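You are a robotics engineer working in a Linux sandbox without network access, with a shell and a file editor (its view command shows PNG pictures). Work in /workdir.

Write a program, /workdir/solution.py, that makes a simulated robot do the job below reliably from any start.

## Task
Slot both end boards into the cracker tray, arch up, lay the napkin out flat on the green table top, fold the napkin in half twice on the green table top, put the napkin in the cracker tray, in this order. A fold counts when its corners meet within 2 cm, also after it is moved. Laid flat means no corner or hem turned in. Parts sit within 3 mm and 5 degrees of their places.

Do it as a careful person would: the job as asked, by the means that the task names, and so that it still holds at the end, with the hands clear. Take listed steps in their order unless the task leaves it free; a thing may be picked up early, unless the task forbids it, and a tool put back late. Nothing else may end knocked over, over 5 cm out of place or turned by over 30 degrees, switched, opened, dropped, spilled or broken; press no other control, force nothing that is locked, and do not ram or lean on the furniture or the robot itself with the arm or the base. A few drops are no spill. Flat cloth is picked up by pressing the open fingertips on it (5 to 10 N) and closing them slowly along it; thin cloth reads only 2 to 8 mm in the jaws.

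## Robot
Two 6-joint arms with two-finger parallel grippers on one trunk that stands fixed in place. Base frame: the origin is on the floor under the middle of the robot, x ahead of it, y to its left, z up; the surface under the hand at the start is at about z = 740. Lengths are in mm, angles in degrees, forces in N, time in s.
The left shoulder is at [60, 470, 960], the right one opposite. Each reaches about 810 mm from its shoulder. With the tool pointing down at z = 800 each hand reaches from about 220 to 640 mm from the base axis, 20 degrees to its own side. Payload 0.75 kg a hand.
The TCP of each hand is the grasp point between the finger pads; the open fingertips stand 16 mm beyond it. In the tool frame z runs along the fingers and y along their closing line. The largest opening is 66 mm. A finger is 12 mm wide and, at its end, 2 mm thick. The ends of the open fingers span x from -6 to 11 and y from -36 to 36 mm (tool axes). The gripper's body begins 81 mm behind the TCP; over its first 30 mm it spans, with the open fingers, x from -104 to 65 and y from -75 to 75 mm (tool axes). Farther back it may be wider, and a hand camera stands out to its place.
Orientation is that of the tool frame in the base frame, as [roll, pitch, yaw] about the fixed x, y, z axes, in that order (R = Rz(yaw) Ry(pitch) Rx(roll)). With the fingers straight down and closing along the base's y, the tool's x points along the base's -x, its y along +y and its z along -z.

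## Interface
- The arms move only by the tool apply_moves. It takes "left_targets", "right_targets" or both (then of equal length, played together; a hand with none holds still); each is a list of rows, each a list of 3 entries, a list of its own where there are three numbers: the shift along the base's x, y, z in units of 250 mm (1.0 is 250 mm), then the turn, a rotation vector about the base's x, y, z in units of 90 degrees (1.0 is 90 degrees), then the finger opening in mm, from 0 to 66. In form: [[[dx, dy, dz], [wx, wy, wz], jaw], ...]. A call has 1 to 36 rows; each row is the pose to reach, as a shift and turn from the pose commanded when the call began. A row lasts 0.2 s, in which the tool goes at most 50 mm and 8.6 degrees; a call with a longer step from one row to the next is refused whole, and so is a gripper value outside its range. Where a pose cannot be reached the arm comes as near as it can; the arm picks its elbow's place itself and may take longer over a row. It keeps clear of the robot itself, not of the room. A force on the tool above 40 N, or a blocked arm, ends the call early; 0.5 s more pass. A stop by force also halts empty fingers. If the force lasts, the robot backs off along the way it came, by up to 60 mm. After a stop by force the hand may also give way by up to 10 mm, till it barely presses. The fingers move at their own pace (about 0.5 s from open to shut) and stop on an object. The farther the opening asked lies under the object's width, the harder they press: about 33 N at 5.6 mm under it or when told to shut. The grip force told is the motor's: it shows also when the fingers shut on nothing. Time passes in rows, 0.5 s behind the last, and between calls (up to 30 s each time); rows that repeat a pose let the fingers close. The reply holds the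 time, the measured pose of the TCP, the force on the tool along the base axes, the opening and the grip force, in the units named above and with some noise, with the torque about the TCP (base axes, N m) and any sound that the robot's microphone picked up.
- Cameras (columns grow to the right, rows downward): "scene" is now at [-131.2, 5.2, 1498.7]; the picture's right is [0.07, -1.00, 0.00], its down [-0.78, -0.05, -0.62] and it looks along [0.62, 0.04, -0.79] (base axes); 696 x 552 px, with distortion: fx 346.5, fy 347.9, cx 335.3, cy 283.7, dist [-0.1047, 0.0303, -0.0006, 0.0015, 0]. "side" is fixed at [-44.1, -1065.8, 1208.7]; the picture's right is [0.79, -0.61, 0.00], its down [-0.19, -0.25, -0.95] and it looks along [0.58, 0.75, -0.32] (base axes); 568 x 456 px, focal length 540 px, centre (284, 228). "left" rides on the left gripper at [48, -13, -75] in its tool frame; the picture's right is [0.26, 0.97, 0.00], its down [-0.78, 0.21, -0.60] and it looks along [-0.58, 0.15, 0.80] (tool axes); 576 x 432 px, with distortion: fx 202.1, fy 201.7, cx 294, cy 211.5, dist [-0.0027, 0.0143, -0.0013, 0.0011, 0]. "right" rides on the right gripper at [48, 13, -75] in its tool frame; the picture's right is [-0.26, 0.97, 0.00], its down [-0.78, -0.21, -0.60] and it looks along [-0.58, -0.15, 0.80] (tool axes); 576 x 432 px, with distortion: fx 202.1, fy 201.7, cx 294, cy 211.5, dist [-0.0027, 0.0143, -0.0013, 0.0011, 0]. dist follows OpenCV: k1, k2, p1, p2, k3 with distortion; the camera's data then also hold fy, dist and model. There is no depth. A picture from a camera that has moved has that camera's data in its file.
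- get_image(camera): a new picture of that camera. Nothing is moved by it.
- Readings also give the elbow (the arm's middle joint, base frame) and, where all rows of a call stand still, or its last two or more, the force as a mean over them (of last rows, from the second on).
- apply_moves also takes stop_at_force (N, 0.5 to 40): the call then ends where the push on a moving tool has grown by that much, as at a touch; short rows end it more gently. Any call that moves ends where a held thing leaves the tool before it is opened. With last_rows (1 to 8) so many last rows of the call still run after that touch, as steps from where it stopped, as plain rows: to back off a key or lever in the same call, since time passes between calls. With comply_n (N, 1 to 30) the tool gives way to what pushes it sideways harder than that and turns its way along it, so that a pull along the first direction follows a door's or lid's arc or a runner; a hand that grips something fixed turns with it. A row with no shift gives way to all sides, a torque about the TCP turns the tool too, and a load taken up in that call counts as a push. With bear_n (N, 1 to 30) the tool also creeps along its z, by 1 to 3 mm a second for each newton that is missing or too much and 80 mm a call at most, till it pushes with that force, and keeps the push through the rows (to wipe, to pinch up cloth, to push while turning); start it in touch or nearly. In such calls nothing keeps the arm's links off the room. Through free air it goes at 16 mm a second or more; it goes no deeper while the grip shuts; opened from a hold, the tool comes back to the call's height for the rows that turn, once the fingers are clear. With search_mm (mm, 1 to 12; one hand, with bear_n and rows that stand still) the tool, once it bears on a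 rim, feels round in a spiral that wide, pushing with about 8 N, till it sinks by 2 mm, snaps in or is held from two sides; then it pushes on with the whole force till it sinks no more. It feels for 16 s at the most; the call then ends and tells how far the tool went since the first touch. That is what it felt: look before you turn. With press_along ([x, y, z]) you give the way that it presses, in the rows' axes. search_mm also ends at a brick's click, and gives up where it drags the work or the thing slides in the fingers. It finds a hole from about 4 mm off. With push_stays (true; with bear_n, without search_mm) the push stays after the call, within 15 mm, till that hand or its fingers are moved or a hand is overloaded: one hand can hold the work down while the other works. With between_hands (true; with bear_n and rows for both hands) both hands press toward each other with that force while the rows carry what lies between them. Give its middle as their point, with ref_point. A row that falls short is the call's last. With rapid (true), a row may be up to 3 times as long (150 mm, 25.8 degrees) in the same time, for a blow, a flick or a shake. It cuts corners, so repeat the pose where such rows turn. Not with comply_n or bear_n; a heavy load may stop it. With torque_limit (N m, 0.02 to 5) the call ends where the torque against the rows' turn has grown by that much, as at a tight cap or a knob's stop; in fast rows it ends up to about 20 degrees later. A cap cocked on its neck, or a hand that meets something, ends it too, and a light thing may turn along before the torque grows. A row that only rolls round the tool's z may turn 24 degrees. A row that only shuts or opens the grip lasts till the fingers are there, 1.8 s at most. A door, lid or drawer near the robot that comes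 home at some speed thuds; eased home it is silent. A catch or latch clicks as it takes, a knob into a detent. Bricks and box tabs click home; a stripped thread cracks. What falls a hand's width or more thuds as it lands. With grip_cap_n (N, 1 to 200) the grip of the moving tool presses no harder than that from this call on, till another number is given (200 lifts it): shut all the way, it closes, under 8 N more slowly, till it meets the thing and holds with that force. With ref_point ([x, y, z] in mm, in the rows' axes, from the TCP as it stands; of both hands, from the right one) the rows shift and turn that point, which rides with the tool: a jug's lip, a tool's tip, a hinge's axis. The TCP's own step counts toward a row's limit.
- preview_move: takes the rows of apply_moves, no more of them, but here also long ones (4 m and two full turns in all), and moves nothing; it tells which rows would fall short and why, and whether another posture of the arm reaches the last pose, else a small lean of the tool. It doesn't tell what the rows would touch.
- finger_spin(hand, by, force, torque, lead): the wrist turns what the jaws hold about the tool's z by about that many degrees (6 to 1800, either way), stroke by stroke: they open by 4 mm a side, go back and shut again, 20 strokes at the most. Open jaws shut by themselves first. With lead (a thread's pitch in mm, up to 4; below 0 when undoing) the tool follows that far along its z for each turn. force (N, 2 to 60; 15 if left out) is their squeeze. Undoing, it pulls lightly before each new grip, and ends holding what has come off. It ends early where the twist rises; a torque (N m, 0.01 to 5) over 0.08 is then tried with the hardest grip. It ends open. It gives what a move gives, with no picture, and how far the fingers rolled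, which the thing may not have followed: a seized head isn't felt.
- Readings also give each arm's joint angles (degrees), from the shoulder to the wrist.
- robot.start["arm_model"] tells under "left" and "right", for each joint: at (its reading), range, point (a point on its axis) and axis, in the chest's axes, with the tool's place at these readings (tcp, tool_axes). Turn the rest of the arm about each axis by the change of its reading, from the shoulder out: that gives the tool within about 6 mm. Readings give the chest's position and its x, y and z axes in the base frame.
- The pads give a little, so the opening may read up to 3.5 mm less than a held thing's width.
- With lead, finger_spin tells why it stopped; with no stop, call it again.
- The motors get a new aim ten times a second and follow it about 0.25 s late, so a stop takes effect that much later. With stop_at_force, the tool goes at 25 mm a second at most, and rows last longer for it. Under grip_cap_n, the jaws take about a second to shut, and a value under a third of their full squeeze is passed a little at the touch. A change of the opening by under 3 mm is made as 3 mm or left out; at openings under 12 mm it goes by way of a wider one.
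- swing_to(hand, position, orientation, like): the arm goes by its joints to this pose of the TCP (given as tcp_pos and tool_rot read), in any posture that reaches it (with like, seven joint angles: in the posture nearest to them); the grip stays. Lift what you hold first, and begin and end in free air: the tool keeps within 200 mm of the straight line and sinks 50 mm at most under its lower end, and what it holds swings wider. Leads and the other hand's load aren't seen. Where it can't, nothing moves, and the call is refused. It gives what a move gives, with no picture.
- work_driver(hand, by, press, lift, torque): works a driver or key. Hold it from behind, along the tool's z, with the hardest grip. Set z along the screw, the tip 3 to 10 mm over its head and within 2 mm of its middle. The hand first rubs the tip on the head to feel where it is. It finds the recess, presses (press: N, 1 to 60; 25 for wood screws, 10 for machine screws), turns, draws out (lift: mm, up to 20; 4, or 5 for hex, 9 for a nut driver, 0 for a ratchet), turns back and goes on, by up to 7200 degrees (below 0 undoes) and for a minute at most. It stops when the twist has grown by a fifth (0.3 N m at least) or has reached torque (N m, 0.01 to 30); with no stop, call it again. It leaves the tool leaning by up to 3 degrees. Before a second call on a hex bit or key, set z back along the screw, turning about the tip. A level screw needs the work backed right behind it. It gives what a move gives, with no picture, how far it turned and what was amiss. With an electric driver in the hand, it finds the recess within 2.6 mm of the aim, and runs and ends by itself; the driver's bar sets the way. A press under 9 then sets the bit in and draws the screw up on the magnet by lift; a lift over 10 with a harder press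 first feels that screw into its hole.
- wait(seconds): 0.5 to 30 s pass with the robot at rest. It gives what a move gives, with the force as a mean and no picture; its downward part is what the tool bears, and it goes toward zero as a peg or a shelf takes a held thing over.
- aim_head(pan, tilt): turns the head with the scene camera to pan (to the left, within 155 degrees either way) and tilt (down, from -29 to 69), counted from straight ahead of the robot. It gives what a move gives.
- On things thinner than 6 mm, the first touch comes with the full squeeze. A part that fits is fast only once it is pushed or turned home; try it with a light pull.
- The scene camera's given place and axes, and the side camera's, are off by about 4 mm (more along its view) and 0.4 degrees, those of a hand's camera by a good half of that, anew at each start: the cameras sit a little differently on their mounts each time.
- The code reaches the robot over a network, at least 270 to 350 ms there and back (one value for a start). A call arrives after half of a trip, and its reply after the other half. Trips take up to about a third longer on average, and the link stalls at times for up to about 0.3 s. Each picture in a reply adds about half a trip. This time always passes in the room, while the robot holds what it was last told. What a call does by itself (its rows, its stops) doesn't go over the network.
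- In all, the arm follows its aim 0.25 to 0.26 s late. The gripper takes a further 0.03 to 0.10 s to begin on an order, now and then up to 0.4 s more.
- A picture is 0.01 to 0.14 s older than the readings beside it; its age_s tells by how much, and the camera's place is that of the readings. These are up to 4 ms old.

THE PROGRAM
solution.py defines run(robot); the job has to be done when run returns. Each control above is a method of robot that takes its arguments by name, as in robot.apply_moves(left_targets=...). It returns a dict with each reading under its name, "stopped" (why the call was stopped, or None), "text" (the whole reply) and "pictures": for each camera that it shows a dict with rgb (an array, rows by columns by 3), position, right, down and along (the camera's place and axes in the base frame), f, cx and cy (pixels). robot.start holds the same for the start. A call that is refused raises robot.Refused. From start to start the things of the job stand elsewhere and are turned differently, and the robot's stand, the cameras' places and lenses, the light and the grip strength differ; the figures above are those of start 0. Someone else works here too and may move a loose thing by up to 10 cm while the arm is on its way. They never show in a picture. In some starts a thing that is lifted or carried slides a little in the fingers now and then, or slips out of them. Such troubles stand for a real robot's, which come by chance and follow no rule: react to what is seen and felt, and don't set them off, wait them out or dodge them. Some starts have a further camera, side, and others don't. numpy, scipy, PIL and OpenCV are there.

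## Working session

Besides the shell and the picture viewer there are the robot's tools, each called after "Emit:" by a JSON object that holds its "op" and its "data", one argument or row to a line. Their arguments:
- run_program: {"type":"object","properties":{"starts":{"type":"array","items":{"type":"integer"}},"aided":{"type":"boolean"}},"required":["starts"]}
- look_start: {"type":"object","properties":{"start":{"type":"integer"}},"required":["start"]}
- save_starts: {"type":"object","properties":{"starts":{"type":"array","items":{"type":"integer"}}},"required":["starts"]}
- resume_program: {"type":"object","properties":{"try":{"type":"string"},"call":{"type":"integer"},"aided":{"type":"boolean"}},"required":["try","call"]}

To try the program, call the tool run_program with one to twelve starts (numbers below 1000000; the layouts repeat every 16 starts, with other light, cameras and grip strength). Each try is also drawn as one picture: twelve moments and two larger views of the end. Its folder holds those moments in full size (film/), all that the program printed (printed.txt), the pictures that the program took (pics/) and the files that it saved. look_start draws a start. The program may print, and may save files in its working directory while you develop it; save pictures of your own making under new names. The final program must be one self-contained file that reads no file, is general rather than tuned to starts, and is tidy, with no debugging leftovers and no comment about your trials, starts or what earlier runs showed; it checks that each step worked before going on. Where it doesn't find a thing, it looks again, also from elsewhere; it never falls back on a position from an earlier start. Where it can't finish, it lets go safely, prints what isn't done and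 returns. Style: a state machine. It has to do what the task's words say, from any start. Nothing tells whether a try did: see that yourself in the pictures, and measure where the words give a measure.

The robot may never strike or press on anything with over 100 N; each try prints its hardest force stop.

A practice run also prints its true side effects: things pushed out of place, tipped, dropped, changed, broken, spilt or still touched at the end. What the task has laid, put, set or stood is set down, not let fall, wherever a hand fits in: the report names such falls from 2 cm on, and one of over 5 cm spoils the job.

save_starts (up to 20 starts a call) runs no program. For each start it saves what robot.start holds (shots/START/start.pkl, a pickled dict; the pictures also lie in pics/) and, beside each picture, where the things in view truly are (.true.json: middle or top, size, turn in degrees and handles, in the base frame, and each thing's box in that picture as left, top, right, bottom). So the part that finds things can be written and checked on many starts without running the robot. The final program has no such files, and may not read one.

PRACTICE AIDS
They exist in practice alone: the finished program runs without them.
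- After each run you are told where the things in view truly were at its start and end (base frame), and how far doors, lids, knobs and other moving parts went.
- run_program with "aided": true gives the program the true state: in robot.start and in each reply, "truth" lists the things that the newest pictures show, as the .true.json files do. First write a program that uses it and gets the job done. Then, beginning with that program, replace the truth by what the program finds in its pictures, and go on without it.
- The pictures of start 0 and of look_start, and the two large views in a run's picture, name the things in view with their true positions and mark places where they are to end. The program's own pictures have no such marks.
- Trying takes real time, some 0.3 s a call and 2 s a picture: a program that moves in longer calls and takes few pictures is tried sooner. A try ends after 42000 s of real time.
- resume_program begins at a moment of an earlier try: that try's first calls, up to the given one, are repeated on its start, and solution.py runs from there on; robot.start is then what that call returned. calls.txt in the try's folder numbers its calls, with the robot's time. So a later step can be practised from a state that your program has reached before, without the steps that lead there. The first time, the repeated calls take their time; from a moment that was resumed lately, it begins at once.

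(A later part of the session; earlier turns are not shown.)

```bash
cd /workdir; cat src/h_plans.py
```

```text
# ---------------------------------------------------------------- plans for the napkin

CORNER_INSET, HEM_INSET, CREASE_AHEAD, BITE_DEPTH, PIN_INSET = 15.0, 13.0, 15.0, 23.0, 32.0
WHOLE_HANG, HALF_HANG, WHOLE_SPAN = 290.0, 155.0, 298.0
DRAW_GAP, HEM_DRAW, HEM_LEAD = 36.0, 40.0, 35.0
HALF_DIAGONAL, GATHER_DEPTH = SIDE / 4 * math.sqrt(2), 7.0

# The second fold: degrees that the swung half has yet to go, and degrees by which it stands up from the table.
SWING = ((165, 13), (150, 14), (135, 14), (120, 14), (105, 16), (90, 20), (75, 26), (60, 33), (45, 40), (30, 40),
         (20, 40), (7, 40), (5, 26), (2, 13), (0, 4))


class Lay:
    """A way to lay down cloth that hangs from the hands: they come down while they draw it along the table."""

    def __init__(self, end, line, way, run):
        self.end, self.line, self.way, self.run = np.array([end[0], end[1], TABLE_Z]), line, way, run
        self.across, self.travel = heading(line), heading(line + 90 * way)

    def rectangle(self, width, length):
        """Points round the patch of table that reaches back from the hands' last place."""
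        u, v = np.meshgrid(np.linspace(-length, 0, 13), np.linspace(-width / 2, width / 2, 13))
        rim = (np.abs(v) == width / 2) | (u == 0) | (u == -length)
        return self.end + u[rim, None] * self.travel + v[rim, None] * self.across

    def descent(self, length, low):
        """Marks (way still to go, height) for the point between the hands, from hanging free to this low one."""
        first, second = np.array([[self.run, length + 12], [self.run - 45, length - 18]])
        return [first, second, (second + low) / 2, low]

    def fold_course(self):
        return self.places(self.descent(HALF_HANG, (max(self.run - 1.3 * HALF_HANG - 30, 12), 15)) + [(0, 6)])

    def hem_course(self):
        """For cloth held near its leading end: the hands set it down short of its place and then draw it on."""
        short = HEM_LEAD + HEM_DRAW
        return self.places(self.descent(WHOLE_HANG, (short - 4, 20)) + [(short, 3), (HEM_LEAD, 3)])

    def places(self, marks):
        return [self.end - back * self.travel + UP * height for back, height in marks]


class Pair:
    """Two hands that hold cloth between them, and how each is turned to the line from right to left."""

    def __init__(self, poses, ease=2.0):
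        self.poses, self.ease = poses, ease
        left, right = (tip_of(T) for _, T in sorted(poses.items(), key=lambda item: item[0].name))
        self.middle, self.line, self.span = (left + right) / 2, bearing(left - right), np.linalg.norm((left - right)[:2])

    def station(self, middle, line=None):
        swing = 0.0 if line is None else wrap(line - self.line)
        half = heading(self.line + swing) * (self.span - self.ease) / 2
        return {arm: (middle + (half if arm.name == "left" else -half) + UP * arm.floor, tool_yaw(T) + swing)
                for arm, T in self.poses.items()}

    def outward(self, arm):
        return heading(self.line) * (1 if arm.name == "left" else -1)


def strain(lay, span, height, lead=0.0):
    """A cost that grows as the hands get toward the end of their reach in a lay."""
    cost = 0.0
    for middle, easy in ((lay.end - lead * lay.travel, 640), (lay.end - lay.run * lay.travel, 770 - 0.15 * height)):
        for name, sign in (("left", 0.5), ("right", -0.5)):
            cost += (max(math.dist((middle + sign * span * lay.across)[:2], SHOULDER[name][:2]) - easy, 0) / 35) ** 2
    return cost


def lays(table, width, length, lines, ways, runs, overhang):
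    """(cost, lay) of the lays that leave cloth of this size on the free table; overhang is the mm that cost 1."""
    ends = np.stack(np.meshgrid(np.arange(230, 700, 10.0), np.arange(-130, 300, 12.0), [0.0]), axis=-1).reshape(-1, 1, 3)
    front = max(table.near, NEAREST_TOUCH - 12)
    for line, way in itertools.product(lines, ways):
        shape = Lay((0, 0), line, way, 0)
        near, over = table.crowding(ends + shape.rectangle(width, length), 12, front + 8)
        costs = near / 6 + over / overhang + table.crowding(ends + shape.rectangle(width, 1), 0, front + 20)[1]
        swept = [table.crowding(ends + shape.rectangle(width, run), 4, PLATFORM_X + 22) for run in runs]
        swept = np.array([(near + over) / 10 + (max(runs) - run) / 35 for (near, over), run in zip(swept, runs)])
        costs = costs + swept.min(axis=0)
        for k in np.flatnonzero(costs < costs.min() + 6):
            yield costs[k], Lay(ends[k, 0], line, way, runs[swept[:, k].argmin()])


def lay_paths(table, pair, lay, course, lift=True, twist=0.0):
    """Paths that take held cloth to the start of a lay's course and along it, or None."""
    top = np.array([pair.middle[0], pair.middle[1], course[0][2]])
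    stations = [pair.station(pair.middle + UP * 30), pair.station(top)] if lift else []
    stations.append(pair.station((top + course[0]) / 2 + UP * 15, pair.line + wrap(lay.line - pair.line) / 2))
    return table.carry(pair.poses, stations + [pair.station(place, lay.line) for place in course], twist)


def best_lay(ranked, paths_of):
    """The best (lay, paths) of the first few (cost, lay) that are unlike each other, or None."""
    plans, tried = [], []
    for cost, lay in sorted(ranked, key=lambda item: item[0]):
        if len(tried) >= 30 or plans and (len(tried) >= 8 or min(plan[0] for plan in plans) < cost + 0.6):
            break
        if any(np.linalg.norm(lay.end - other.end) + 100 * np.linalg.norm(lay.travel - other.travel) < 22 for other in tried):
            continue
        tried.append(lay)
        paths = paths_of(lay)
        if paths:
            plans.append((cost + 0.7 * sum(askew(path[-1]) for path in paths.values()), lay, paths))
    return min(plans, key=lambda plan: plan[0])[1:] if plans else None


def free_middle(table):
    """The middle of the place where the napkin has most room to lie open within both arms' reach."""
    def cost(item):
        return item[0] + (np.linalg.norm(item[1].end - [400 + SIDE / 2, 50, TABLE_Z]) / 50) ** 2

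    lay = min(lays(table, SIDE + 20, SIDE, [90], [-1], [SIDE], 6), key=cost)[1]
    return lay.end - SIDE / 2 * lay.travel


def openings(table, home, way, span):
    """(cost, lay) of the lays that spread the whole napkin, toward the robot (way 1) or away from it."""
    return [(cost + (np.linalg.norm(lay.end - SIDE / 2 * lay.travel - home) / 45) ** 2
             + ((lay.line - 90) / 25) ** 2 + strain(lay, span, WHOLE_HANG, HEM_LEAD), lay)
            for cost, lay in lays(table, SIDE + 10, SIDE, (70, 80, 90, 100, 110), [way], (360, 385, 410), 8)]


def hem_first(table, paths, travel):
    """The paths of a hem course with the fingers pointing ahead while they come down, so that the hem lands ahead."""
    def pointing(arm, T):
        ahead = math.degrees(math.asin(T[:3, 2] @ travel))
        turned = (about_tips(T, np.cross(travel, UP) * max(lean - ahead, 0)) for lean in (26, 18, 10))
        return next((P for P in turned if arm.slack(P) > 3 and table.admits(P, 2)), T)

    return {arm: path[:-3] + [pointing(arm, T) for T in path[-3:-1]] + path[-2:] for arm, path in paths.items()}


def plan_opening(table, pair, home, way):
    """(lay, paths) that lay hanging cloth out open, in this way if it can be."""
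    for way in (way, -way):
        plan = best_lay(openings(table, home, way, pair.span),
                        lambda lay: lay_paths(table, pair, lay, lay.hem_course(), lift=False, twist=36))
        if plan:
            return plan[0], hem_first(table, plan[1], plan[0].travel)
    raise Setback("there is no room to lay the napkin out")


def plan_lift(table, pair, home):
    """Paths that lift held cloth off the table, with the hands side by side over its free middle; or None."""
    top = np.array([min(home[0], 420), min(home[1], 90), TABLE_Z + SIDE + 30])
    swing = wrap(90 - pair.line)
    return table.carry(pair.poses, [pair.station(pair.middle + UP * 30)] + [
        pair.station(pair.middle + (top - pair.middle) * [part ** 2, part ** 2, part], pair.line + swing * part ** 2)
        for part in (0.45, 0.75, 1.0)])


def plan_setting_down(table, holding, home):
    """Paths that lift held cloth clear of the tray and trail it down onto the table's free middle."""
    middle = np.mean([arm.tip for arm in holding], axis=0)
    top = np.array([middle[0], middle[1], max(middle[2], TABLE_Z + 300)])
    ways = [np.array([1.0, 0, 0]), np.array([0, -1.0, 0])][::1 if middle[1] > home[1] - 160 else -1]
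    for way, reach in itertools.product(ways, (1.0, 0.5, 0.0)):
        places = [home + way * ahead * reach + UP * height for ahead, height in ((90, top[2] - TABLE_Z), (-10, 150), (-110, 10))]
        paths = table.carry({arm: arm.pose for arm in holding}, [
            {arm: (arm.tip + place - middle, tool_yaw(arm.pose)) for arm in holding} for place in [top] + places])
        if paths:
            return paths
    return {arm: arm.nearest(shifted(arm.pose, UP * (TABLE_Z + LOW_THINGS + 10 - middle[2]))) for arm in holding}


def edge_grasps(table, cloth, arms, a, b, margin):
    """(cost, poses) to pinch the cloth at both ends of a stretch of its outline, for either order of the hands."""
    ends, found = [], []
    for tip, along in ((a, unit(b - a)), (b, unit(a - b))):
        spots = [(cloth.spot(tip, bearing(along) + 90 + skew, PINCH_GAP, margin), skew) for skew in (0, -15, 15, -30, 30, -50, 50)]
        ends.append((tip, along, [(spot, skew) for spot, skew in spots if spot is not None]))
    for order in (ends, ends[::-1]):
        if order[0][1][1] < 0.3:
            found.append(best_together({arm: [
                (0.5 * cost + (abs(skew) / 25) ** 1.5 + max(np.linalg.norm(spot - tip) - 44, 0) / 10, T) for spot, skew in spots
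                for cost, T in table.stances(arm, spot, bearing(along) + 90 + skew)]
                for arm, (tip, along, spots) in zip(arms, order)}, PINCH_GAP))
    return [grasp for grasp in found if grasp and Pair(grasp[1]).span > 110]


def plan_hang(table, edges, cloth, arms, home, margin):
    """(cost, poses, way to lay) for the best of these edges to lift the napkin by; or None."""
    lay_cost = {way: min(cost for cost, _ in openings(table, home, way, WHOLE_SPAN)) for way in (1, -1)}
    plans = []
    for cost, a, b in edges[:8]:
        if plans and cost > min(plan[0] for plan in plans) - 0.3:
            break
        for effort, poses in edge_grasps(table, cloth, arms, a, b, margin):
            pair = Pair(poses)
            way = 1 if np.cross(b - a, UP) @ heading(pair.line + 90) > 0 else -1
            if plan_lift(table, pair, home):
                plans.append((cost + 0.4 * effort + 0.15 * (lay_cost[way] - min(lay_cost.values())) + 0.7 * (way < 0), poses, way))
    return min(plans, key=lambda plan: plan[0], default=None)


def plan_peel(table, cloth, arm, side):
    """(pose, path) to pinch the napkin's tip on this side and carry it over the rest, to the table's free left part; or None."""
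    tip, end = cloth.outline[np.argmax(cloth.outline @ side)], np.array([table.near + 110, 380, TABLE_Z + 10])
    spots = [(along, cloth.spot(tip, along, PINCH_GAP, 13)) for along in range(0, 180, 30)]
    grasps = [(cost + np.linalg.norm(spot - tip) / 10, T) for along, spot in spots if spot is not None
              for cost, T in table.stances(arm, spot, along)]
    for _, T in sorted(grasps, key=lambda grasp: grasp[0])[:6]:
        path = table.carry({arm: T}, [{arm: (tip_of(T) + part * (end - tip_of(T)) + UP * height, tool_yaw(T))}
                                      for part, height in ((0.03, 30), (0.25, 200), (0.55, 230), (0.8, 90), (1, 0))])
        if path:
            return {arm: T}, path
    return None


def plan_drag(table, cloth, arms, goal):
    """{arm: path} for a stroke that slides the napkin toward a goal by its foremost part; or None."""
    shift, options = goal - cloth.middle, []
    inner = cloth.points[table.chart.value(cloth.depth, cloth.points) > 16]
    for arm, ahead in itertools.product(arms, (200, 50, 0) if len(inner) else ()):
        start = inner[np.linalg.norm(inner - cloth.middle - ahead * unit(shift), axis=1).argmin()]
        for part in (1.0, 0.8, 0.6):
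            found = table.strokes(arm, np.linspace(start, start + part * shift, 3))
            options += [(cost + 10 * (1 - part) + (200 - ahead) / 150, {arm: path}) for cost, path in found]
            if found:
                break
    return min(options, key=lambda option: option[0])[1] if options else None


def resting_place(table, arms, home):
    """The corners of the best place for the open napkin: all on the free table, and handy for folding."""
    places = []
    for dx, dy, yaw in itertools.product(range(-8, 41, 8), range(-48, 49, 12), (0, -6, 6)):
        corners = home + [dx, dy, 0] + (SIDE / 2 + 3) * np.array([[-1, -1, 0], [1, -1, 0], [1, 1, 0], [-1, 1, 0]]) @ rot_z(yaw).T
        near, over = table.crowding(np.linspace(corners, np.roll(corners, -1, axis=0), 12).reshape(-1, 3), 14, table.near + 26)
        reach = max(math.dist(corners[:2, :2].mean(axis=0), SHOULDER["right"][:2]) - 560, 0)
        places.append((near / 3 + (over / 9) ** 2 + reach / 15 + (dx / 40) ** 2 + (dy / 50) ** 2 + abs(yaw) / 5, corners))
    places = [(cost, fold_grasp(table, arms, (corners[[0, 2]] + corners[[1, 3]]) / 2 + [8, 0, 0]), corners)
              for cost, corners in sorted(places, key=lambda place: place[0])[:20]]
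    return min(places, key=lambda place: place[0] + (0.3 * place[1][0] if place[1] else 10))[2]


def pair_strokes(table, arms, courses, spin=0.0):
    """Paths for the left and the right fingertips through a series of pairs of points; or None."""
    choice = best_together({arm: table.strokes(arm, courses[:, k], spin) for k, arm in enumerate(arms)}, STROKE_GAP)
    return choice and choice[1]


def plan_turn(table, cloth, arms, end, spin):
    """Strokes that turn the napkin counter-clockwise by this angle while its middle goes to this place; or None."""
    start, across = cloth.middle, heading(90 - spin / 2)

    def courses(points, bulge):
        return np.array([start + part * (end - start) + np.multiply(bulge, math.sin(math.pi * part))
                         + (points - start) @ rot_z(part * spin).T for part in np.linspace(0, 1, 7)])

    options = []
    for bulge in itertools.product(range(-80, 21, 20), range(-20, 101, 20), [0]):
        near, over = table.crowding(courses(cloth.outline[::4], bulge)[1:-1].reshape(-1, 3), 10, table.near)
        options.append((near + (over / 45) ** 2 + np.linalg.norm(bulge) / 50, bulge))
    extent = np.percentile((cloth.points - start) @ across, [100, 0])
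    for (cost, bulge), part in itertools.product(sorted(options)[:8], (0.8, 0.68, 0.56, 0.44)):
        grips = [cloth.spot(start + part * reach * across, 0, 0, 16) for reach in extent]
        strokes = cost < 22 and all(grip is not None for grip in grips) and pair_strokes(table, arms, courses(grips, bulge), spin)
        if strokes:
            return strokes
    return None


def plan_swivel(table, cloth, arms, home, a, b):
    """Strokes that bring this edge of the napkin to where both hands can take it, toward the robot if that is the nearer way."""
    facing = bearing(np.cross(b - a, UP))
    spin = -facing if abs(facing) < 55 else wrap(180 - facing)
    for part in (0.8, 0.55):
        x, y, _ = min(home + (np.array([a, b]) - cloth.middle) @ rot_z(part * spin).T - SHOULDER["right"], key=lambda end: end[1])
        beyond = x - math.sqrt(max(565 ** 2 - max(y - 120, 0) ** 2, 400 ** 2))
        strokes = plan_turn(table, cloth, arms, home - [np.clip(beyond, 0, 110), 0, 0], part * spin)
        if strokes:
            return strokes
    return None


def plan_shove(table, cloth, arms, rest):
    """Strokes that stretch the napkin sideways and push it toward the robot until its near part hangs over the edge; or None."""
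    far = table.edge + SIDE - np.clip(2 * cloth.tuck + 30, 80, 110)
    sides = np.array([unit(cloth.corners[3] - cloth.corners[2]), unit(cloth.corners[0] - cloth.corners[1])])
    for back, inset in itertools.product((0, 25, 50), (42, 60)):
        x = max(NEAREST_TOUCH + 4, table.edge + 22, table.near + 8) + back
        starts = cloth.corners[[2, 1]] + (far - x) * sides + np.outer([inset, -inset], cloth.normals[RIGHT_HEM])
        ends = [[x, rest[:, 1].mean() + side * (SIDE / 2 + 5 - inset), TABLE_Z] for side in (1, -1)]
        strokes = pair_strokes(table, arms, np.linspace(starts, ends, 3))
        if strokes:
            return strokes
    return None


def plan_draw_back(table, cloth, arms, rest):
    """Strokes that draw the napkin to its resting place, as near its far corners as the hands reach; or None."""
    options = {arm: [] for arm in arms}
    for (arm, k, side), back, inward in itertools.product(zip(arms, (2, 1), (1, -1)), range(0, 201, 40), (0, 50, 100)):
        start = cloth.spot(cloth.peaks[k] - [back, side * inward, 0], 0, 0, 16)
        if start is not None and len(options[arm]) < 40:
            course = np.linspace(start, start + rest[k] - cloth.corners[k] + [0, 2 * side, 0], 3)
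            options[arm] += [(cost + (back + inward) / 20, path) for cost, path in table.strokes(arm, course)]
    choice = best_together(options, STROKE_GAP)
    return choice and choice[1]


def plan_smoothing(table, arms, corner, outward):
    """(arm, first pose, last pose) for fingertips that pass from inside the napkin to the tip of this corner; or None."""
    options = [(cost, arm, *path) for arm in arms for cost, path in table.strokes(arm, corner - np.outer([44, 11], outward))]
    return min(options, key=lambda option: option[0])[1:] if options else None


def fold_grasp(table, arms, ends):
    """The best (cost, poses) to pinch a line across the napkin near both ends, with wrist roll to spare in the left hand."""
    left_end, right_end = sorted(ends, key=lambda end: -end[1])
    inward, options = unit(right_end - left_end), {}
    for arm, end, sign in zip(arms, (left_end, right_end), (1, -1)):
        options[arm] = [(cost + (skew / 15) ** 2, T) for skew in (0, -12, 12, -24, 24, -36, 36) for cost, T in table.stances(
            arm, end + sign * inward * (HEM_INSET + PINCH_GAP / 2 * math.sin(math.radians(abs(skew)))), bearing(inward) + 90 + skew)
            if sign < 0 or T[:3, 0] @ inward > 0]
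    return best_together(options, PINCH_GAP)


def swing_path(table, arm, T, other_end, travel):
    """The path, or None, on which a hand swings its end of a crease round by way of the hems onto the other end.

    The half that goes along turns over on its diagonal. It is kept up toward the end, or it would drag the lying half.
    """
    centre = np.r_[((tip_of(T) + other_end) / 2 + CREASE_AHEAD * travel)[:2], TABLE_Z]
    home = (other_end - centre) * [1, 1, 0]
    sweep = wrap(bearing(home) - bearing(tip_of(T) - centre))
    lever = unit(travel + unit((other_end - tip_of(T)) * [1, 1, 0]))
    stations = []
    for to_go, raised in SWING:
        part, (cosine, sine, _) = 1 - to_go / 180, heading(raised)
        spoke = home * (1 - 0.02 * min(1, 4 * math.sin(math.pi * part))) + (home @ lever) * (lever * (cosine - 1) + UP * sine)
        turned = 180 * np.sign(sweep) * part + wrap(bearing(spoke) - bearing(home))
        stations.append({arm: (centre + rot_z(sweep * (part - 1)) @ spoke + UP * arm.floor, tool_yaw(T) + turned)})
    return table.carry({arm: T}, stations)


def tray_distance(tray, points):
    """How far points lie from the tray's outline."""
    return np.linalg.norm(np.maximum(np.abs(apply(inverse(tray), points)[..., :2]) - [125, 128], 0), axis=-1)


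def plan_fold(table, arms, corners, tray):
    """(grasp poses, lay, paths) that halve the napkin with the hems far, where the left hand can halve it again."""
    left, right = arms
    middles = (corners + np.roll(corners, -1, axis=0)) / 2

    def handiness(lay):
        near_end = lay.end - lay.across * pair.span / 2
        centre = lay.end - lay.across * SIDE / 4 - lay.travel * (SIDE / 4 - CREASE_AHEAD)
        corner = np.array([max(centre[0], table.near + HALF_DIAGONAL + 10), centre[1] - HALF_DIAGONAL, TABLE_Z])
        gap = tray_distance(tray, corner) - 55
        return (max(gap / 70, -gap / 12) ** 2 + ((corner[0] - centre[0]) / 30) ** 2 + ((lay.line - 90) / 15) ** 2
                + (max(math.dist(near_end[:2], SHOULDER["left"][:2]) - 570, 0) / 14) ** 2
                + (max(math.dist(corner[:2], SHOULDER["right"][:2]) - 560, 0) / 40) ** 2
                + (wrap(lay.line - pair.line) / 50) ** 2 + strain(lay, pair.span, HALF_HANG))

    def paths_of(lay):
        paths = lay_paths(table, pair, lay, lay.fold_course())
        return paths and swing_path(table, left, paths[left][-1], tip_of(paths[right][-1]), lay.travel) and paths

    grasps = filter(None, (fold_grasp(table, arms, middles[[k, k + 2]]) for k in (0, 1)))
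    for _, poses in sorted(grasps, key=lambda grasp: grasp[0] + abs(wrap(Pair(grasp[1]).line - 90)) / 20):
        pair = Pair(poses, ease=0.0)
        plan = best_lay([(cost + handiness(lay), lay) for cost, lay in lays(
            table, pair.span + 30, HALF_HANG + 8, (80, 90, 100), [1], (200, 225), 1)], paths_of)
        if plan:
            return (poses, *plan)
    return None


class Haul:
    """The way of the folded napkin, drawn by one corner, over the tray's left side and along a diagonal of its floor."""

    def __init__(self, tray, centre):
        self.frame = pose(tray[:3, 3], rot_z(wrap(yaw_of(tray), 90) - 90))
        over_board = abs(self.frame[:3, 0] @ tray[:3, 1]) > 0.7
        self.rim = TRAY_FLOOR + BOARD_HEIGHT if over_board else WALL_TOP
        self.side = 1 if apply(inverse(self.frame), centre)[1] < 15 else -1
        self.direction = unit((self.place(-125, -52, 0) - centre) * [1, 1, 0])
        self.end = self.place(81, 79, TRAY_FLOOR)

    def place(self, inward, aside, height):
        return apply(self.frame, [inward, self.side * aside, height])

    @property
    def tail(self):
        """Where the opposite corner comes to lie, and the way it points."""
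        corner = self.place(-72, -62, TRAY_FLOOR)
        return corner, unit(corner - self.end)

    def path(self, arm, T):
        """Poses from this one on, or None. The hand stays above the rim until little of the napkin is left outside."""
        marks = [(-125, -52, self.rim + 42, 0, 0), (-60, -52, self.rim + 58, 8, 0), (0, -28, self.rim / 3 + 92, 30, 0),
                 (48, 28, 76, 44, 4), (76, 66, 42, 47, 8), (81, 79, TRAY_FLOOR + 4, 45, 10)]
        ahead, about = yaw_of(self.frame), 180 * (T[:3, 0] @ self.direction < 0)
        poses = [tip_pose(self.place(inward, aside, height + arm.floor), ahead + about + self.side * yaw, lean, ahead + self.side * yaw)
                 for inward, aside, height, yaw, lean in marks]
        poses = [arm.nearest(P) for P in [shifted(blend(T, poses[0], 0.5), UP * 10)] + poses]
        return poses if min(map(arm.slack, poses)) > 0 and arm.follows([T] + poses) else None


def plan_tidy(table, arm, corner, outward, spread):
    """(pose, opening) for fingertips on the tray's floor about the tips of the napkin's corner, clear of the rim; or None."""
    found, wanted = [], min(spread + 36, WIDE_GAP)
    for less, back, turn in itertools.product((0, 8, 16), (0, 6, 12, 20), (0, -15, 15, -30, 30)):
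        if found and min(option[0] for option in found) < less / 6 + back / 4 + abs(turn) / 15:
            continue
        stances = table.stances(arm, corner - outward * (GATHER_DEPTH + back), bearing(outward) + 90 + turn, wanted - less, TRAY_FLOOR)
        found += [(less / 6 + back / 4 + abs(turn) / 15 + cost / 4 + (T[:3, 0] @ outward < 0), T, wanted - less) for cost, T in stances]
    return min(found, key=lambda option: option[0])[1:] if found else None


def plan_twist(table, arms, cloth, outward, tray):
    """(arm, first pose, last pose) for open fingertips that turn this corner of the folded napkin toward the tray; or None."""
    centre, places, found = cloth.corners.mean(axis=0), [], []
    for shift in itertools.product(range(-30, 31, 6), range(-30, 31, 6), [0]):
        direction = Haul(tray, centre + shift).direction
        corners = centre + shift + HALF_DIAGONAL * np.array([heading(bearing(direction) + 90 * k) for k in range(4)])
        gap = tray_distance(tray, corners[0]) - 50
        places.append((np.dot(table.crowding(corners, 8, table.near + 6), [0.2, 0.2]) + max(gap / 90, -gap / 8) ** 2
                       + (np.linalg.norm(shift) / 28) ** 2, np.array(shift), wrap(bearing(direction) - bearing(outward))))
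    _, shift, angle = min(places, key=lambda place: place[0])
    for arm, yaw, lean in itertools.product(arms, range(0, 360, 15), (0, 10, 20)):
        first, last = (touch_pose(centre + part * shift, yaw + part * angle, lean, None, WIDE_GAP) for part in (0, 1))
        slack = min(table.bears(arm, blend(first, last, part), WIDE_GAP) for part in (0, 0.5, 1))
        if slack > 0 and abs(arm.joints(first)[5] - arm.joints(last)[5]) < abs(angle) + 30:
            found.append((effort(arm, first, slack) + effort(arm, last, slack) + lean / 10, arm, first, last))
    return min(found, key=lambda option: option[0])[1:] if found else None


def plan_straddle(table, pinning, arm, corner, outward, suits=lambda T: True):
    """Poses for an arm's open fingertips on either side of the napkin's corner and the other's on the opposite one; or None."""
    stances = table.stances(arm, corner - outward * BITE_DEPTH, bearing(outward) + 90, WIDE_GAP)
    pins = table.strokes(pinning, [corner - outward * (2 * HALF_DIAGONAL - PIN_INSET)])
    choice = best_together({pinning: [(cost, T) for cost, (T,) in pins],
                            arm: [(cost + 4 * (T[:3, 0] @ outward < 0), T) for cost, T in stances if suits(T)]}, WIDE_GAP)
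    return choice and choice[1]
```

```bash
cd /workdir; cat src/i_hands.py; cat src/j_job.py
```

```text
# ---------------------------------------------------------------- handling cloth

PINCH_FORCE, THINNEST_CLOTH, THICKEST_CLOTH, HEM_DIP = 12.0, 1.0, 16.0, 5.0

# Spreads of a corner's tips that are left alone, as the hand camera reads them, and the openings that narrow wider ones.
NEAT_SPREAD, GATHER_GAPS = 17.0, (14.0, 10.0, 8.0, 6.0)
TIDY_SPREAD, TIDY_GAPS = 18.5, (14.0, 12.0, 10.0, 6.0, 6.0)


def holds_cloth(arm):
    return arm.jaw == 0 and THINNEST_CLOTH < arm.gap <= THICKEST_CLOTH


class Hands:
    """What the fingers do with cloth."""

    def __init__(self, rig):
        self.rig = rig

    def approach(self, poses, jaw):
        self.hover(poses, jaw)
        self.lower(poses)

    def hover(self, poses, jaw):
        """Takes the hands over these poses: together, or one by one where they get in each other's way."""
        goals = {arm: shifted(T, UP * 45) for arm, T in poses.items()}
        try:
            self.rig.travel(goals, jaw=jaw, height=860)
        except Setback:
            self.rig.park(*goals)
            for arm, T in goals.items():
                self.rig.travel({arm: T}, jaw=jaw, height=860)

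    def lower(self, poses):
        self.rig.move({arm: shifted(T, UP * (arm.floor + 12)) for arm, T in poses.items()}, speed=120)
        self.rig.move({arm: shifted(T, UP * (arm.floor + 3)) for arm, T in poses.items()}, speed=50)

    def feel_floor(self, arms):
        """Notes the height at which the fingertips read when they bear on the table."""
        for arm in arms:
            edge = apply(arm.pose, box([-1.0, 9.4], [0.0], [TIP]))[:, 2].min() - TABLE_Z - 0.5
            arm.floor = float(np.clip(edge, -7.0, arm.floor + 4.0))

    def bear(self, rows, force, **options):
        """Bears on the table through rows of (pose, opening) for each arm."""
        return self.rig.play({arm: [(arm.joints(T), jaw) for T, jaw in steps] for arm, steps in rows.items()},
                             bear_n=force, press_along=DOWN, **options)

    @staticmethod
    def righted(arm, angle):
        """The arm's pose, tipped by as much of this angle as a row and the arm's reach allow."""
        poses = (tipped(arm.pose, part * np.clip(angle, -7, 7)) for part in (1.0, 0.7, 0.4))
        return next((T for T in poses if arm.slack(T) > 0), arm.pose)

    def pinch(self, arms, gap, force, creep=(0.0, 0.0, 0.0)):
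        """Bears on the cloth with both open fingertips alike and shuts them; returns the arms that hold nothing."""
        self.bear({arm: [(arm.pose, gap)] * 3 for arm in arms}, force)
        level = {arm: self.righted(arm, -1.3 * tilt_of(arm.pose)) for arm in arms}
        self.bear({arm: [(T, gap)] * 3 + [(shifted(T, creep), 0.0)] for arm, T in level.items()}, force)
        if any(arm.gap > THICKEST_CLOTH for arm in arms):
            self.bear({arm: [(arm.pose, 0.0)] for arm in arms}, force)
        self.feel_floor(arms)
        return [arm for arm in arms if not holds_cloth(arm)]

    def take(self, poses):
        """Pinches the cloth with these poses and lifts it a little; a hand that misses tries once more."""
        self.approach(poses, PINCH_GAP)
        empty = self.pinch(poses, PINCH_GAP, PINCH_FORCE)
        if empty:
            self.bear({arm: [(arm.pose, PINCH_GAP + 8)] for arm in empty}, 6)
            empty = self.pinch(empty, PINCH_GAP + 8, PINCH_FORCE + 4)
        if empty:
            self.unpinch(poses)
            raise Setback("the fingers did not get hold of the napkin")
        self.follow({arm: [shifted(arm.pose, UP * 18)] for arm in poses}, speed=80)

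    def sight(self, arm, corner, outward, find):
        """What find makes of a corner of the folded napkin in a picture of the hand above it."""
        found = find(self.rig.look(arm), corner + UP * (arm.floor + 2), outward)
        if found is None:
            raise Setback("the napkin's corner is not where it was")
        return found

    def tips(self, arm, corner, outward):
        """The middle between the tips of a corner's layers, on the level of the point given, and how far they lie apart."""
        tips = self.sight(arm, corner, outward, find_tips)
        return np.r_[tips.mean(axis=0)[:2], corner[2]], np.linalg.norm(tips[0] - tips[1])

    def pin(self, arm, T):
        """Holds the napkin down until this hand is moved again; fingers that close on a corner would squeeze it out."""
        self.lower({arm: T})
        self.bear({arm: [(arm.pose, STROKE_GAP)] * 3}, 6, push_stays=True)

    def straddle(self, arm, T, goal, outward, gap=WIDE_GAP):
        """Sets the open fingertips down on either side of a corner, with their middle on this point."""
        aim = goal
        for attempt in range(4):
            if attempt:
                self.rig.move({arm: shifted(arm.pose, UP * 16)}, speed=50)
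            T = shifted(T, (aim - tip_of(T)) * [1, 1, 0])
            self.lower({arm: T})
            self.rig.settle({arm: shifted(T, UP * (arm.floor + 3))}, 2.0, 1)
            self.bear({arm: [(arm.pose, gap)] * 3}, 6)
            miss = (arm.tip - goal) * [1, 1, 0]
            if abs(np.cross(miss, outward)[2]) < 5 and abs(miss @ outward) < 3.5:
                break
            aim = aim - 0.6 * miss

    def nudge(self, arm, T, goal, outward, wide, narrow):
        """Closes the fingers part way about the tips of a corner's layers, which slides them together."""
        self.straddle(arm, T, goal, outward, wide)
        level = self.righted(arm, -1.3 * tilt_of(arm.pose))
        self.bear({arm: [(level, wide)] * 2 + [(level, jaw) for jaw in np.linspace(wide, narrow, 6)[1:]]}, 6)
        self.bear({arm: [(arm.pose, narrow), (arm.pose, narrow + 14)]}, 4)
        self.rig.move({arm: shifted(arm.pose, UP * 16)}, speed=50)

    def gather(self, poses, pinning, arm, corner, outward):
        """Nudges the tips of a corner's layers together, if they lie apart; returns whether they then meet."""
        self.hover(poses, {pinning: STROKE_GAP, arm: WIDE_GAP})
        corner, spread = self.tips(arm, corner, outward)
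        for gap in GATHER_GAPS:
            if spread < NEAT_SPREAD:
                break
            if not pinning.pressing:
                self.pin(pinning, poses[pinning])
            self.nudge(arm, poses[arm], corner - outward * GATHER_DEPTH, outward, WIDE_GAP, gap)
            self.rig.move({arm: shifted(poses[arm], UP * 45)}, jaw=WIDE_GAP, hold=2)
            corner, spread = self.tips(arm, corner, outward)
        self.rise([pinning] if pinning.pressing else [])
        return spread < NEAT_SPREAD + 5

    def tidy(self, arm, T, wide, outward, narrow):
        """Reaches into the tray and nudges the tips of a corner's layers together there."""
        over = shifted(T, UP * (BOARD_HEIGHT + 8))
        self.rig.travel({arm: over}, jaw=wide, height=820)
        self.nudge(arm, T, tip_of(T), outward, wide, narrow)
        self.rig.move({arm: over}, speed=110)

    def bite(self, poses, pinning, arm, corner, outward):
        """Shuts the fingers on all layers of a corner, from the bare table on either side, and lifts it a little."""
        self.hover(poses, {pinning: STROKE_GAP, arm: WIDE_GAP})
        self.pin(pinning, poses[pinning])
        self.straddle(arm, poses[arm], self.sight(arm, corner, outward, find_corner) - outward * BITE_DEPTH, outward)
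        if self.pinch([arm], WIDE_GAP, PINCH_FORCE, -5 * outward):
            raise Setback("the fingers did not get hold of the napkin's corner")
        self.rise([pinning])
        self.rig.park(pinning)
        self.follow({arm: [shifted(arm.pose, UP * 22)]}, speed=80)

    def twist(self, arm, first, last):
        """Turns the cloth on the table under both open fingertips."""
        self.approach({arm: first}, WIDE_GAP)
        self.bear({arm: [(arm.pose, WIDE_GAP)] * 3}, 4)
        self.bear({arm: [(self.righted(arm, -1.3 * tilt_of(arm.pose)), WIDE_GAP)] * 2}, 4)
        self.rig.move({arm: shifted(last, UP * (arm.pose[2, 3] - first[2, 3]))}, speed=80, hold=1, bear_n=4, press_along=DOWN)
        self.rise([arm])

    def smooth(self, arm, first, last):
        """Skims the cloth from the first pose to the last, and presses on it there."""
        self.approach({arm: first}, STROKE_GAP)
        self.rig.move({arm: shifted(last, UP * (arm.floor + 4))}, speed=40, hold=1)
        self.bear({arm: [(arm.pose, STROKE_GAP)] * 8}, PINCH_FORCE)
        self.rise([arm])

    def follow(self, paths, first=0, last=None, **options):
        """Moves along a stretch of planned paths with the cloth in the fingers."""
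        reply = self.rig.move({arm: path[first:last] for arm, path in paths.items()}, **options)
        if not all(map(holds_cloth, paths)):
            raise Setback("the napkin slipped from the fingers")
        if reply["stopped"] or any(apart(arm.pose, path[first:last][-1])[0] > 40 for arm, path in paths.items()):
            raise Setback("the hands fell short with the napkin")

    def lay_fold(self, paths):
        """Lifts cloth by its fold line, lets it come to rest and lays it down."""
        self.follow(paths, 0, -4, speed=130, hold=3)
        self.follow(paths, -4, None, speed=110)

    def lay_out(self, paths, travel):
        """Lays down cloth that hangs from near its leading end, and draws that straight with the leading fingertips."""
        self.follow(paths, 0, -6, speed=130, hold=3)
        self.follow(paths, -6, -3, speed=110)
        self.follow(paths, -3, -1, speed=60)
        self.bear({arm: [(arm.pose, 0.0)] * 2 for arm in paths}, 4)
        rows = {}
        for arm, (*_, down, end) in paths.items():
            first = self.righted(arm, -HEM_DIP * np.sign(down[:3, 1] @ travel) - tilt_of(arm.pose))
            end = shifted(end, UP * (tip_of(first) - tip_of(end))[2])
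            last = next((T for T in [tipped(end, tilt_of(first) - tilt_of(end))] if arm.slack(T) > 0), end)
            rows[arm] = [(first, 0.0)] + [(blend(first, last, part), DRAW_GAP) for part in (0, 0.25, 0.5, 0.75, 1, 1)]
        self.bear(rows, 4)
        self.rise(paths)

    def stretch(self, moving, holding):
        """Draws one hand away from the other until the cloth between them is taut."""
        pair = Pair({arm: arm.pose for arm in (moving, holding)})
        outward = pair.outward(moving)
        if pair.span < WHOLE_SPAN - 20:
            self.rig.move({moving: [moving.nearest(shifted(moving.pose, outward * step)) for step in (-8, 3)]}, speed=50, hold=1)
            taut = moving.nearest(shifted(moving.pose, outward * (WHOLE_SPAN - pair.span)))
            if moving.slack(taut) > 0:
                self.rig.move({moving: taut}, speed=25, stop_at_force=5)
        if not (holds_cloth(moving) and holds_cloth(holding)):
            raise Setback("the napkin slipped from the fingers")

    def rise(self, arms, sweep=(0.0, 0.0, 0.0)):
        if arms:
            self.rig.move({arm: [arm.nearest(shifted(arm.pose, sweep + UP * height)) for height in (6, 70)] for arm in arms},
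                          speed=110)

    def release(self, arms, sweep=(0.0, 0.0, 0.0), gap=16.0):
        """Opens the fingers and draws them off the cloth."""
        if arms:
            self.rig.grip(arms, gap)
        self.rise(arms, sweep)

    def unpinch(self, arms):
        """Opens the fingers on the table, so that they smooth out what they had drawn up, and lifts them."""
        self.bear({arm: [(arm.pose, 0.0)] * 2 + [(arm.pose, PINCH_GAP)] for arm in arms}, 5)
        self.rise(arms)

    def draw(self, strokes):
        """Sets the fingertips on the cloth and slides it over the table along these paths."""
        self.approach({arm: path[0] for arm, path in strokes.items()}, STROKE_GAP)
        self.bear({arm: [(arm.pose, STROKE_GAP)] * 2 for arm in strokes}, 4)
        self.rig.move({arm: [shifted(T, (arm.pose - path[0])[:3, 3]) for T in path[1:]] for arm, path in strokes.items()},
                      speed=100, hold=1, bear_n=4, press_along=DOWN)
        self.rise(strokes)


# ---------------------------------------------------------------- the job

STEPS = ("slot both end boards into the tray", "lay the napkin out flat", "fold the napkin twice", "put the napkin in the tray")
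GAZES = ((0.0, 52.0), (-12.0, 55.0), (12.0, 49.0))
ASIDE = (0.0, 220.0, 0.0)

# Seconds after which laying the napkin out is given up.
PATIENCE = 3800.0

# The share of the fingertips' turn that the cloth under them follows.
TWIST_YIELD = 0.75

# Per state: how often it may be entered, and the state that follows a setback in it.
STATES = {
    "orient": (4, "orient"), "fetch_board": (8, "count_boards"), "seat_board": (10, "count_boards"),
    "count_boards": (14, "count_boards"), "spread": (80, "set_down"), "drag": (14, "set_down"), "peel": (8, "set_down"),
    "hang": (22, "set_down"), "turn": (24, "set_down"), "shove": (24, "set_down"), "draw_back": (24, "set_down"),
    "smooth": (12, "set_down"), "fold": (8, "set_down"), "check_fold": (40, "set_down"), "aim": (14, "set_down"),
    "gather": (10, "set_down"), "stow": (10, "set_down"), "inspect": (10, "inspect"), "tidy": (8, "inspect"),
    "retrieve": (6, "set_down"), "set_down": (24, "set_down"), "give_up": (2, "give_up")}


class Job:
    """The state machine: each state is a method that returns the name of the next."""

    def __init__(self, robot):
        self.rig = Rig(robot)
        self.arms = self.left, self.right = self.rig.left, self.rig.right
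        self.deadline = time.monotonic() + PATIENCE
        self.joiner, self.hands = Joiner(self.rig, self.right), Hands(self.rig)
        self.steps_done, self.visits, self.setbacks, self.gaze = 0, dict.fromkeys(STATES, 0), dict.fromkeys(STATES, 0), 0
        self.tray, self.seated, self.slot, self.rack_moved = None, [], None, pose()
        self.table, self.cloth, self.home, self.goal, self.rest = None, None, None, None, None
        self.leading, self.moves, self.open_corner, self.aims, self.haul = np.zeros(3), [], None, 0, None

    def run(self):
        state = "orient"
        while state != "done":
            state = self.step(state)
        print("Not done: " + "; ".join(STEPS[self.steps_done:]) if self.steps_done < len(STEPS) else "The job is done.")

    def step(self, state):
        limit, recovery = STATES[state]
        self.visits[state] += 1
        if self.visits[state] > limit:
            return "done" if state == "give_up" else "give_up"
        try:
            print(state.replace("_", " "), end="; ")
            return getattr(self, state)()
        except (Setback, ArithmeticError, LookupError, RuntimeError, TypeError, ValueError, cv2.error) as setback:
            print(f"setback: {setback!r}")
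            self.setbacks[state] += 1
            return recovery

    # ------------------------------------------------------------ looking

    @property
    def tray_pose(self):
        return self.tray[0].frame.world

    def search(self, find, name):
        """What find makes of a scene picture; as long as that is None, the head looks from another direction."""
< truncated lines 294-359 >
... 1} - set(self.seated), key=lambda side: apart(self.tray_pose @ slot_pose(side), rack[0].frame.world)[0])
        rack = self.joiner.take(rack, *plan_fetch(self.right, rack, self.tray, self.slot), self.tray)
        move, T = plan_pull(self.right, rack, self.joiner.grip, self.tray, table, self.rack_moved)
        if not np.allclose(move, pose()):
            self.joiner.pull(T)
            self.rack_moved = self.rack_moved @ move
        self.joiner.lift()
        return "seat_board"

    def seat_board(self):
        """Slots the board in the hand into the tray."""
        ways = ways_to_seat(self.right, self.right.pose, self.joiner.grip, self.tray, self.slot, -2.0)
        if not ways:
            raise Setback("the slot is out of reach")
        tray = self.joiner.seat(self.tray, ways[0][1], self.seated)
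        self.seated.append(self.slot)
        self.tray = tray_bodies(tray[0].frame.world, self.seated)
        return self.after_boards()

    def count_boards(self):
        """After a setback: goes on with a board that is still in the fingers, or else looks which slots are filled."""
        if self.joiner.grip is not None and self.joiner.holds():
            self.joiner.lift()
            self.search(self.track_tray, "the tray")
            return "seat_board"
        self.joiner.back_off()
        self.rig.park(self.right)
        self.seated = seated_boards(self.search(self.track_tray, "the tray"), self.tray_pose)
        self.tray = tray_bodies(self.tray_pose, self.seated)
        return self.after_boards()

    def after_boards(self):
        if len(self.seated) < 2:
            return "fetch_board"
        self.steps_done = 1
        return "spread"

    # ------------------------------------------------------------ laying the napkin flat

    def spread(self):
        """Looks at the napkin and decides how to get it flat."""
        table, cloth = self.view_napkin()
        self.steps_done, self.goal = 1, self.home
        if time.monotonic() > self.deadline:
            return "give_up"
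        if cloth is None or (table.stowed is not None or table.draped) and cloth.share < 0.3:
            return "retrieve"
        lenience = min(1 + 0.04 * max(len(self.moves) - 8, 0), 1.4)
        if cloth.outline[:, 0].min() > table.near + 4:
            if cloth.flaws(cloth.ears if self.just("smooth") else ()) < (1 if cloth.ears else lenience):
                self.steps_done = 2
                return "fold"
            if self.just("shove") and cloth.flaws(cloth.ears) < lenience:
                return "smooth"
        if self.just("turn") and cloth.share > 0.74:
            return "shove"
        if cloth.nearly_open and sum(move in ("turn", "shove") for move in self.moves[-8:]) < 8:
            if cloth.worst_hem(self.leading) == NEAR_HEM:
                if not self.just("shove", "shove"):
                    return "shove"
            elif self.just("shove") or "turn" not in self.moves[-3:]:
                return "turn"
        if not cloth.nearly_open and self.moves[-4:].count("hang") >= 3 and "drag" not in self.moves[-4:]:
            self.goal = self.home + ASIDE
        if np.linalg.norm(cloth.middle - self.goal) > 130:
            return "drag"
        return "peel" if cloth.share < 0.35 and any(map(self.just, ("fold", "hang", "stow"))) else "hang"

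    def just(self, *moves):
        """Whether these were the last things done to the napkin."""
        return tuple(self.moves[-len(moves):]) == moves

    def note(self, move):
        self.moves.append(move)
        self.open_corner = None

    def drag(self):
        """Slides the napkin over the table by its foremost part, which also loosens a heap."""
        strokes = plan_drag(self.table, self.cloth, self.arms, self.goal)
        if strokes is None:
            raise Setback("the napkin is out of reach")
        self.note("drag")
        self.hands.draw(strokes)
        self.leading = np.zeros(3)
        return "spread"

    def peel(self):
        """Opens a folded or tightly heaped napkin by carrying its uppermost corner over the rest."""
        plan = plan_peel(self.table, self.cloth, self.left, heading(-90) if self.open_corner is None else self.open_corner)
        if plan is None:
            return "hang"
        self.note("peel")
        self.hands.take(plan[0])
        self.hands.follow(plan[1], speed=130)
        self.hands.release([self.left])
        self.leading = np.zeros(3)
        return "spread"

    def hang(self):
        """Lifts the napkin by the ends of its most hem-like edge, stretches it and lays it out."""
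        margin = CORNER_INSET + 5 * self.setbacks["hang"] % 15
        edges = self.cloth.edges(self.leading)
        plan = plan_hang(self.table, edges, self.cloth, self.arms, self.home, margin)
        if edges and edges[0][0] < 4 and (plan is None or plan[0] > edges[0][0] + 3.5) and not self.just("swivel"):
            strokes = plan_swivel(self.table, self.cloth, self.arms, self.home, *edges[0][1:])
            if strokes:
                self.note("swivel")
                self.hands.draw(strokes)
                self.leading = np.zeros(3)
                return "spread"
        if plan is None:
            self.goal = self.home + ASIDE
            return "drag"
        _, poses, way = plan
        self.note("hang")
        self.hands.take(poses)
        paths = plan_lift(self.table, self.pair(), self.home)
        if paths is None:
            raise Setback("the napkin cannot be lifted")
        self.hands.follow(paths, speed=130, hold=2)
        self.hands.stretch(self.left, self.right)
        lay, paths = plan_opening(self.table, self.pair(), self.home, way)
        self.hands.lay_out(paths, lay.travel)
        self.leading = lay.travel
        return "spread"

    def pair(self):
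        return Pair({arm: arm.pose for arm in self.arms})

    def turn(self):
        """Gives the napkin a quarter turn on the table, to bring its worst hem toward the robot."""
        self.note("turn")
        rest = resting_place(self.table, self.arms, self.home)
        for way in {RIGHT_HEM: [-1], FAR_HEM: [-1, 1], LEFT_HEM: [1]}[self.cloth.worst_hem(self.leading)]:
            spin = 90 * way + wrap(bearing(rest[1] - rest[0]) - bearing(self.cloth.normals[FAR_HEM]))
            strokes = plan_turn(self.table, self.cloth, self.arms, rest.mean(axis=0), spin)
            if strokes:
                self.hands.draw(strokes)
                self.leading = rot_z(90 * way) @ self.leading
                return "spread"
        return "hang"

    def shove(self):
        """Pushes the napkin over the table's near edge, where a hem that is turned in drops open."""
        self.note("shove")
        self.rest = resting_place(self.table, self.arms, self.home)
        strokes = plan_shove(self.table, self.cloth, self.arms, self.rest)
        if strokes is None:
            return "hang"
        self.hands.draw(strokes)
        return "draw_back"

    def draw_back(self):
        """Draws the napkin back onto the table by its far corners, which pulls it smooth."""
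        table, cloth = self.view_napkin()
        strokes = cloth and plan_draw_back(table, cloth, self.arms, self.rest)
        if not strokes:
            return "spread" if cloth is None else "drag"
        self.hands.draw(strokes)
        return "spread"

    def smooth(self):
        """Strokes corner tips that stand up outward and presses them flat."""
        self.note("smooth")
        for k in self.cloth.ears:
            stroke = plan_smoothing(self.table, self.arms, self.cloth.corners[k], unit(self.cloth.corners[k] - self.cloth.middle))
            if stroke:
                self.hands.smooth(*stroke)
                self.rig.park(stroke[0])
        return "spread"

    # ------------------------------------------------------------ folding and stowing

    def fold(self):
        """Lifts the napkin by its middle line and lays it down doubled; then swings one end of the crease onto the other."""
        left, right = self.arms
        plan = plan_fold(self.table, self.arms, self.cloth.corners, self.tray_pose)
        if plan is None or self.setbacks["fold"] % 3 == 2:
            self.setbacks["fold"] += plan is not None
            return "hang" if self.just("shove", "shove") else "shove"
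        poses, lay, paths = plan
        self.note("fold")
        self.hands.take(poses)
        self.hands.lay_fold(paths)
        other_end = right.tip
        self.hands.release([right], 14 * lay.travel)
        self.rig.park(right)
        swing = swing_path(self.table, left, left.pose, other_end, lay.travel)
        if swing is None:
            raise Setback("the second fold is out of reach")
        self.hands.follow(swing, 0, -3, speed=100)
        self.hands.follow(swing, -3, None, speed=100)
        self.hands.release([left], 14 * lay.travel)
        self.open_corner, self.aims = -unit(lay.travel + lay.across), 0
        return "check_fold"

    def check_fold(self):
        """Looks whether the napkin is a neat quarter, and whether its closed corner points to the tray."""
        _, cloth = self.view_napkin()
        if cloth is None or not cloth.folded:
            print("The napkin does not lie neatly folded; laying it out again.")
            return "spread"
        corner, outward = cloth.corner_toward(-self.open_corner)
        self.open_corner = -outward
        if self.aims < 3 and (Haul(self.tray_pose, cloth.middle).direction @ outward < math.cos(math.radians(22))
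                              or tray_distance(self.tray_pose, corner) < 22):
            return "aim"
        return "stow" if self.steps_done == 3 else "gather"

    def aim(self):
        """Turns the folded napkin so that its closed corner points to the tray."""
        self.aims += 1
        plan = plan_twist(self.table, self.arms, self.cloth, -self.open_corner, self.tray_pose)
        if plan is None:
            raise Setback("the folded napkin is out of reach")
        self.hands.twist(*plan)
        self.open_corner = rot_z(TWIST_YIELD * wrap(tool_yaw(plan[2]) - tool_yaw(plan[1]))) @ self.open_corner
        return "check_fold"

    def gather(self):
        """Looks at the napkin's four corners from close by and brings them together."""
        corner, outward = self.cloth.corner_toward(self.open_corner)
        poses = plan_straddle(self.table, self.right, self.left, corner, outward)
        if poses is None:
            return "aim" if self.aims < 3 else "spread"
        if not self.hands.gather(poses, self.right, self.left, corner, outward):
            print("The napkin's corners do not meet; laying it out again.")
            return "spread"
        self.steps_done = 3
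        return "check_fold"

    def stow(self):
        """Takes the folded napkin by its closed corner and draws it over the rim into the tray."""
        arm, middle = self.right, self.cloth.middle
        corner, outward = self.cloth.corner_toward(-self.open_corner)
        poses = plan_straddle(self.table, self.left, arm, corner, outward, lambda T: Haul(self.tray_pose, middle).path(arm, T))
        if poses is None:
            return "aim" if self.aims < 3 else "spread"
        self.hands.bite(poses, self.left, arm, corner, outward)
        self.track_tray(self.rig.look())
        self.haul = Haul(self.tray_pose, middle)
        path = self.haul.path(arm, arm.pose)
        if path is None:
            raise Setback("the tray is out of reach with the napkin")
        self.note("stow")
        self.hands.follow({arm: path}, speed=90)
        self.hands.release([arm], gap=PINCH_GAP)
        return "inspect"

    def inspect(self):
        """Looks whether the napkin lies in the tray."""
        table, cloth = self.view_napkin()
        if table.stowed is None or table.draped or cloth is not None and cloth.share > 0.03:
            print("The napkin is not all in the tray; laying it out again.")
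            return "spread"
        return "tidy"

    def tidy(self):
        """Looks from close by whether the corners still meet in the tray, and nudges them together if not."""
        arm, (corner, outward) = self.right, self.haul.tail
        above = arm.nearest(tip_pose(corner - outward * 14 + UP * (BOARD_HEIGHT + 12), bearing(outward)))
        self.rig.travel({arm: above}, jaw=WIDE_GAP, height=860)
        corner, spread = self.hands.tips(arm, corner, outward)
        for gap in TIDY_GAPS:
            outward = unit(corner - self.haul.end)
            plan = spread > TIDY_SPREAD and plan_tidy(self.table, arm, corner, outward, spread)
            if not plan:
                break
            self.hands.tidy(arm, *plan, outward, gap)
            self.rig.travel({arm: above}, jaw=WIDE_GAP, height=820)
            corner, spread = self.hands.tips(arm, corner, outward)
        self.rig.park(arm)
        if spread > TIDY_SPREAD + 5:
            print("The napkin's corners have come apart; laying it out again.")
            return "spread"
        self.steps_done = 4
        return "done"

    # ------------------------------------------------------------ recovery

    def retrieve(self):
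        """Pinches the napkin where it lies in the tray, to lay it back on the table."""
        depth = depth_in(self.table.stowed & self.table.chart.polygon(apply(self.tray_pose, box([-70, 70], [-70, 70], [0]))))
        point = self.table.chart.place(np.unravel_index(depth.argmax(), depth.shape))
        stances = [stance for along in (0, 45, 90, 135)
                   for stance in self.table.stances(self.right, point, along + 20 * self.visits["retrieve"], level=TRAY_FLOOR)]
        if not stances:
            raise Setback("the napkin is out of reach in the tray")
        self.hands.take({self.right: min(stances, key=lambda stance: stance[0])[1]})
        return "set_down"

    def set_down(self):
        """Lays what the hands still hold of the napkin on the free table, and frees them."""
        holding = [arm for arm in self.arms if holds_cloth(arm)]
        if holding and (max(arm.tip[2] for arm in holding) > TABLE_Z + 70 or tray_distance(self.tray_pose, holding[0].tip) < 1):
            self.open_corner = None
            self.hands.rise([arm for arm in self.arms if arm not in holding and arm.tip[2] < TABLE_Z + 30])
            self.rig.park(*(arm for arm in self.arms if arm not in holding))
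            self.rig.move(plan_setting_down(self.table, holding, self.home), speed=110)
        self.hands.release([arm for arm in self.arms if arm in holding or arm.tip[2] < TABLE_Z + 30], gap=DRAW_GAP)
        return "spread" if self.open_corner is None else "check_fold"

    def give_up(self):
        """Puts down what the hands hold and takes them clear."""
        if self.joiner.grip is not None and self.joiner.holds():
            self.joiner.stand_in(self.tray)
        elif self.table is not None:
            self.set_down()
        self.rig.park(*self.arms)
        return "done"


def run(robot):
    Job(robot).run()
```

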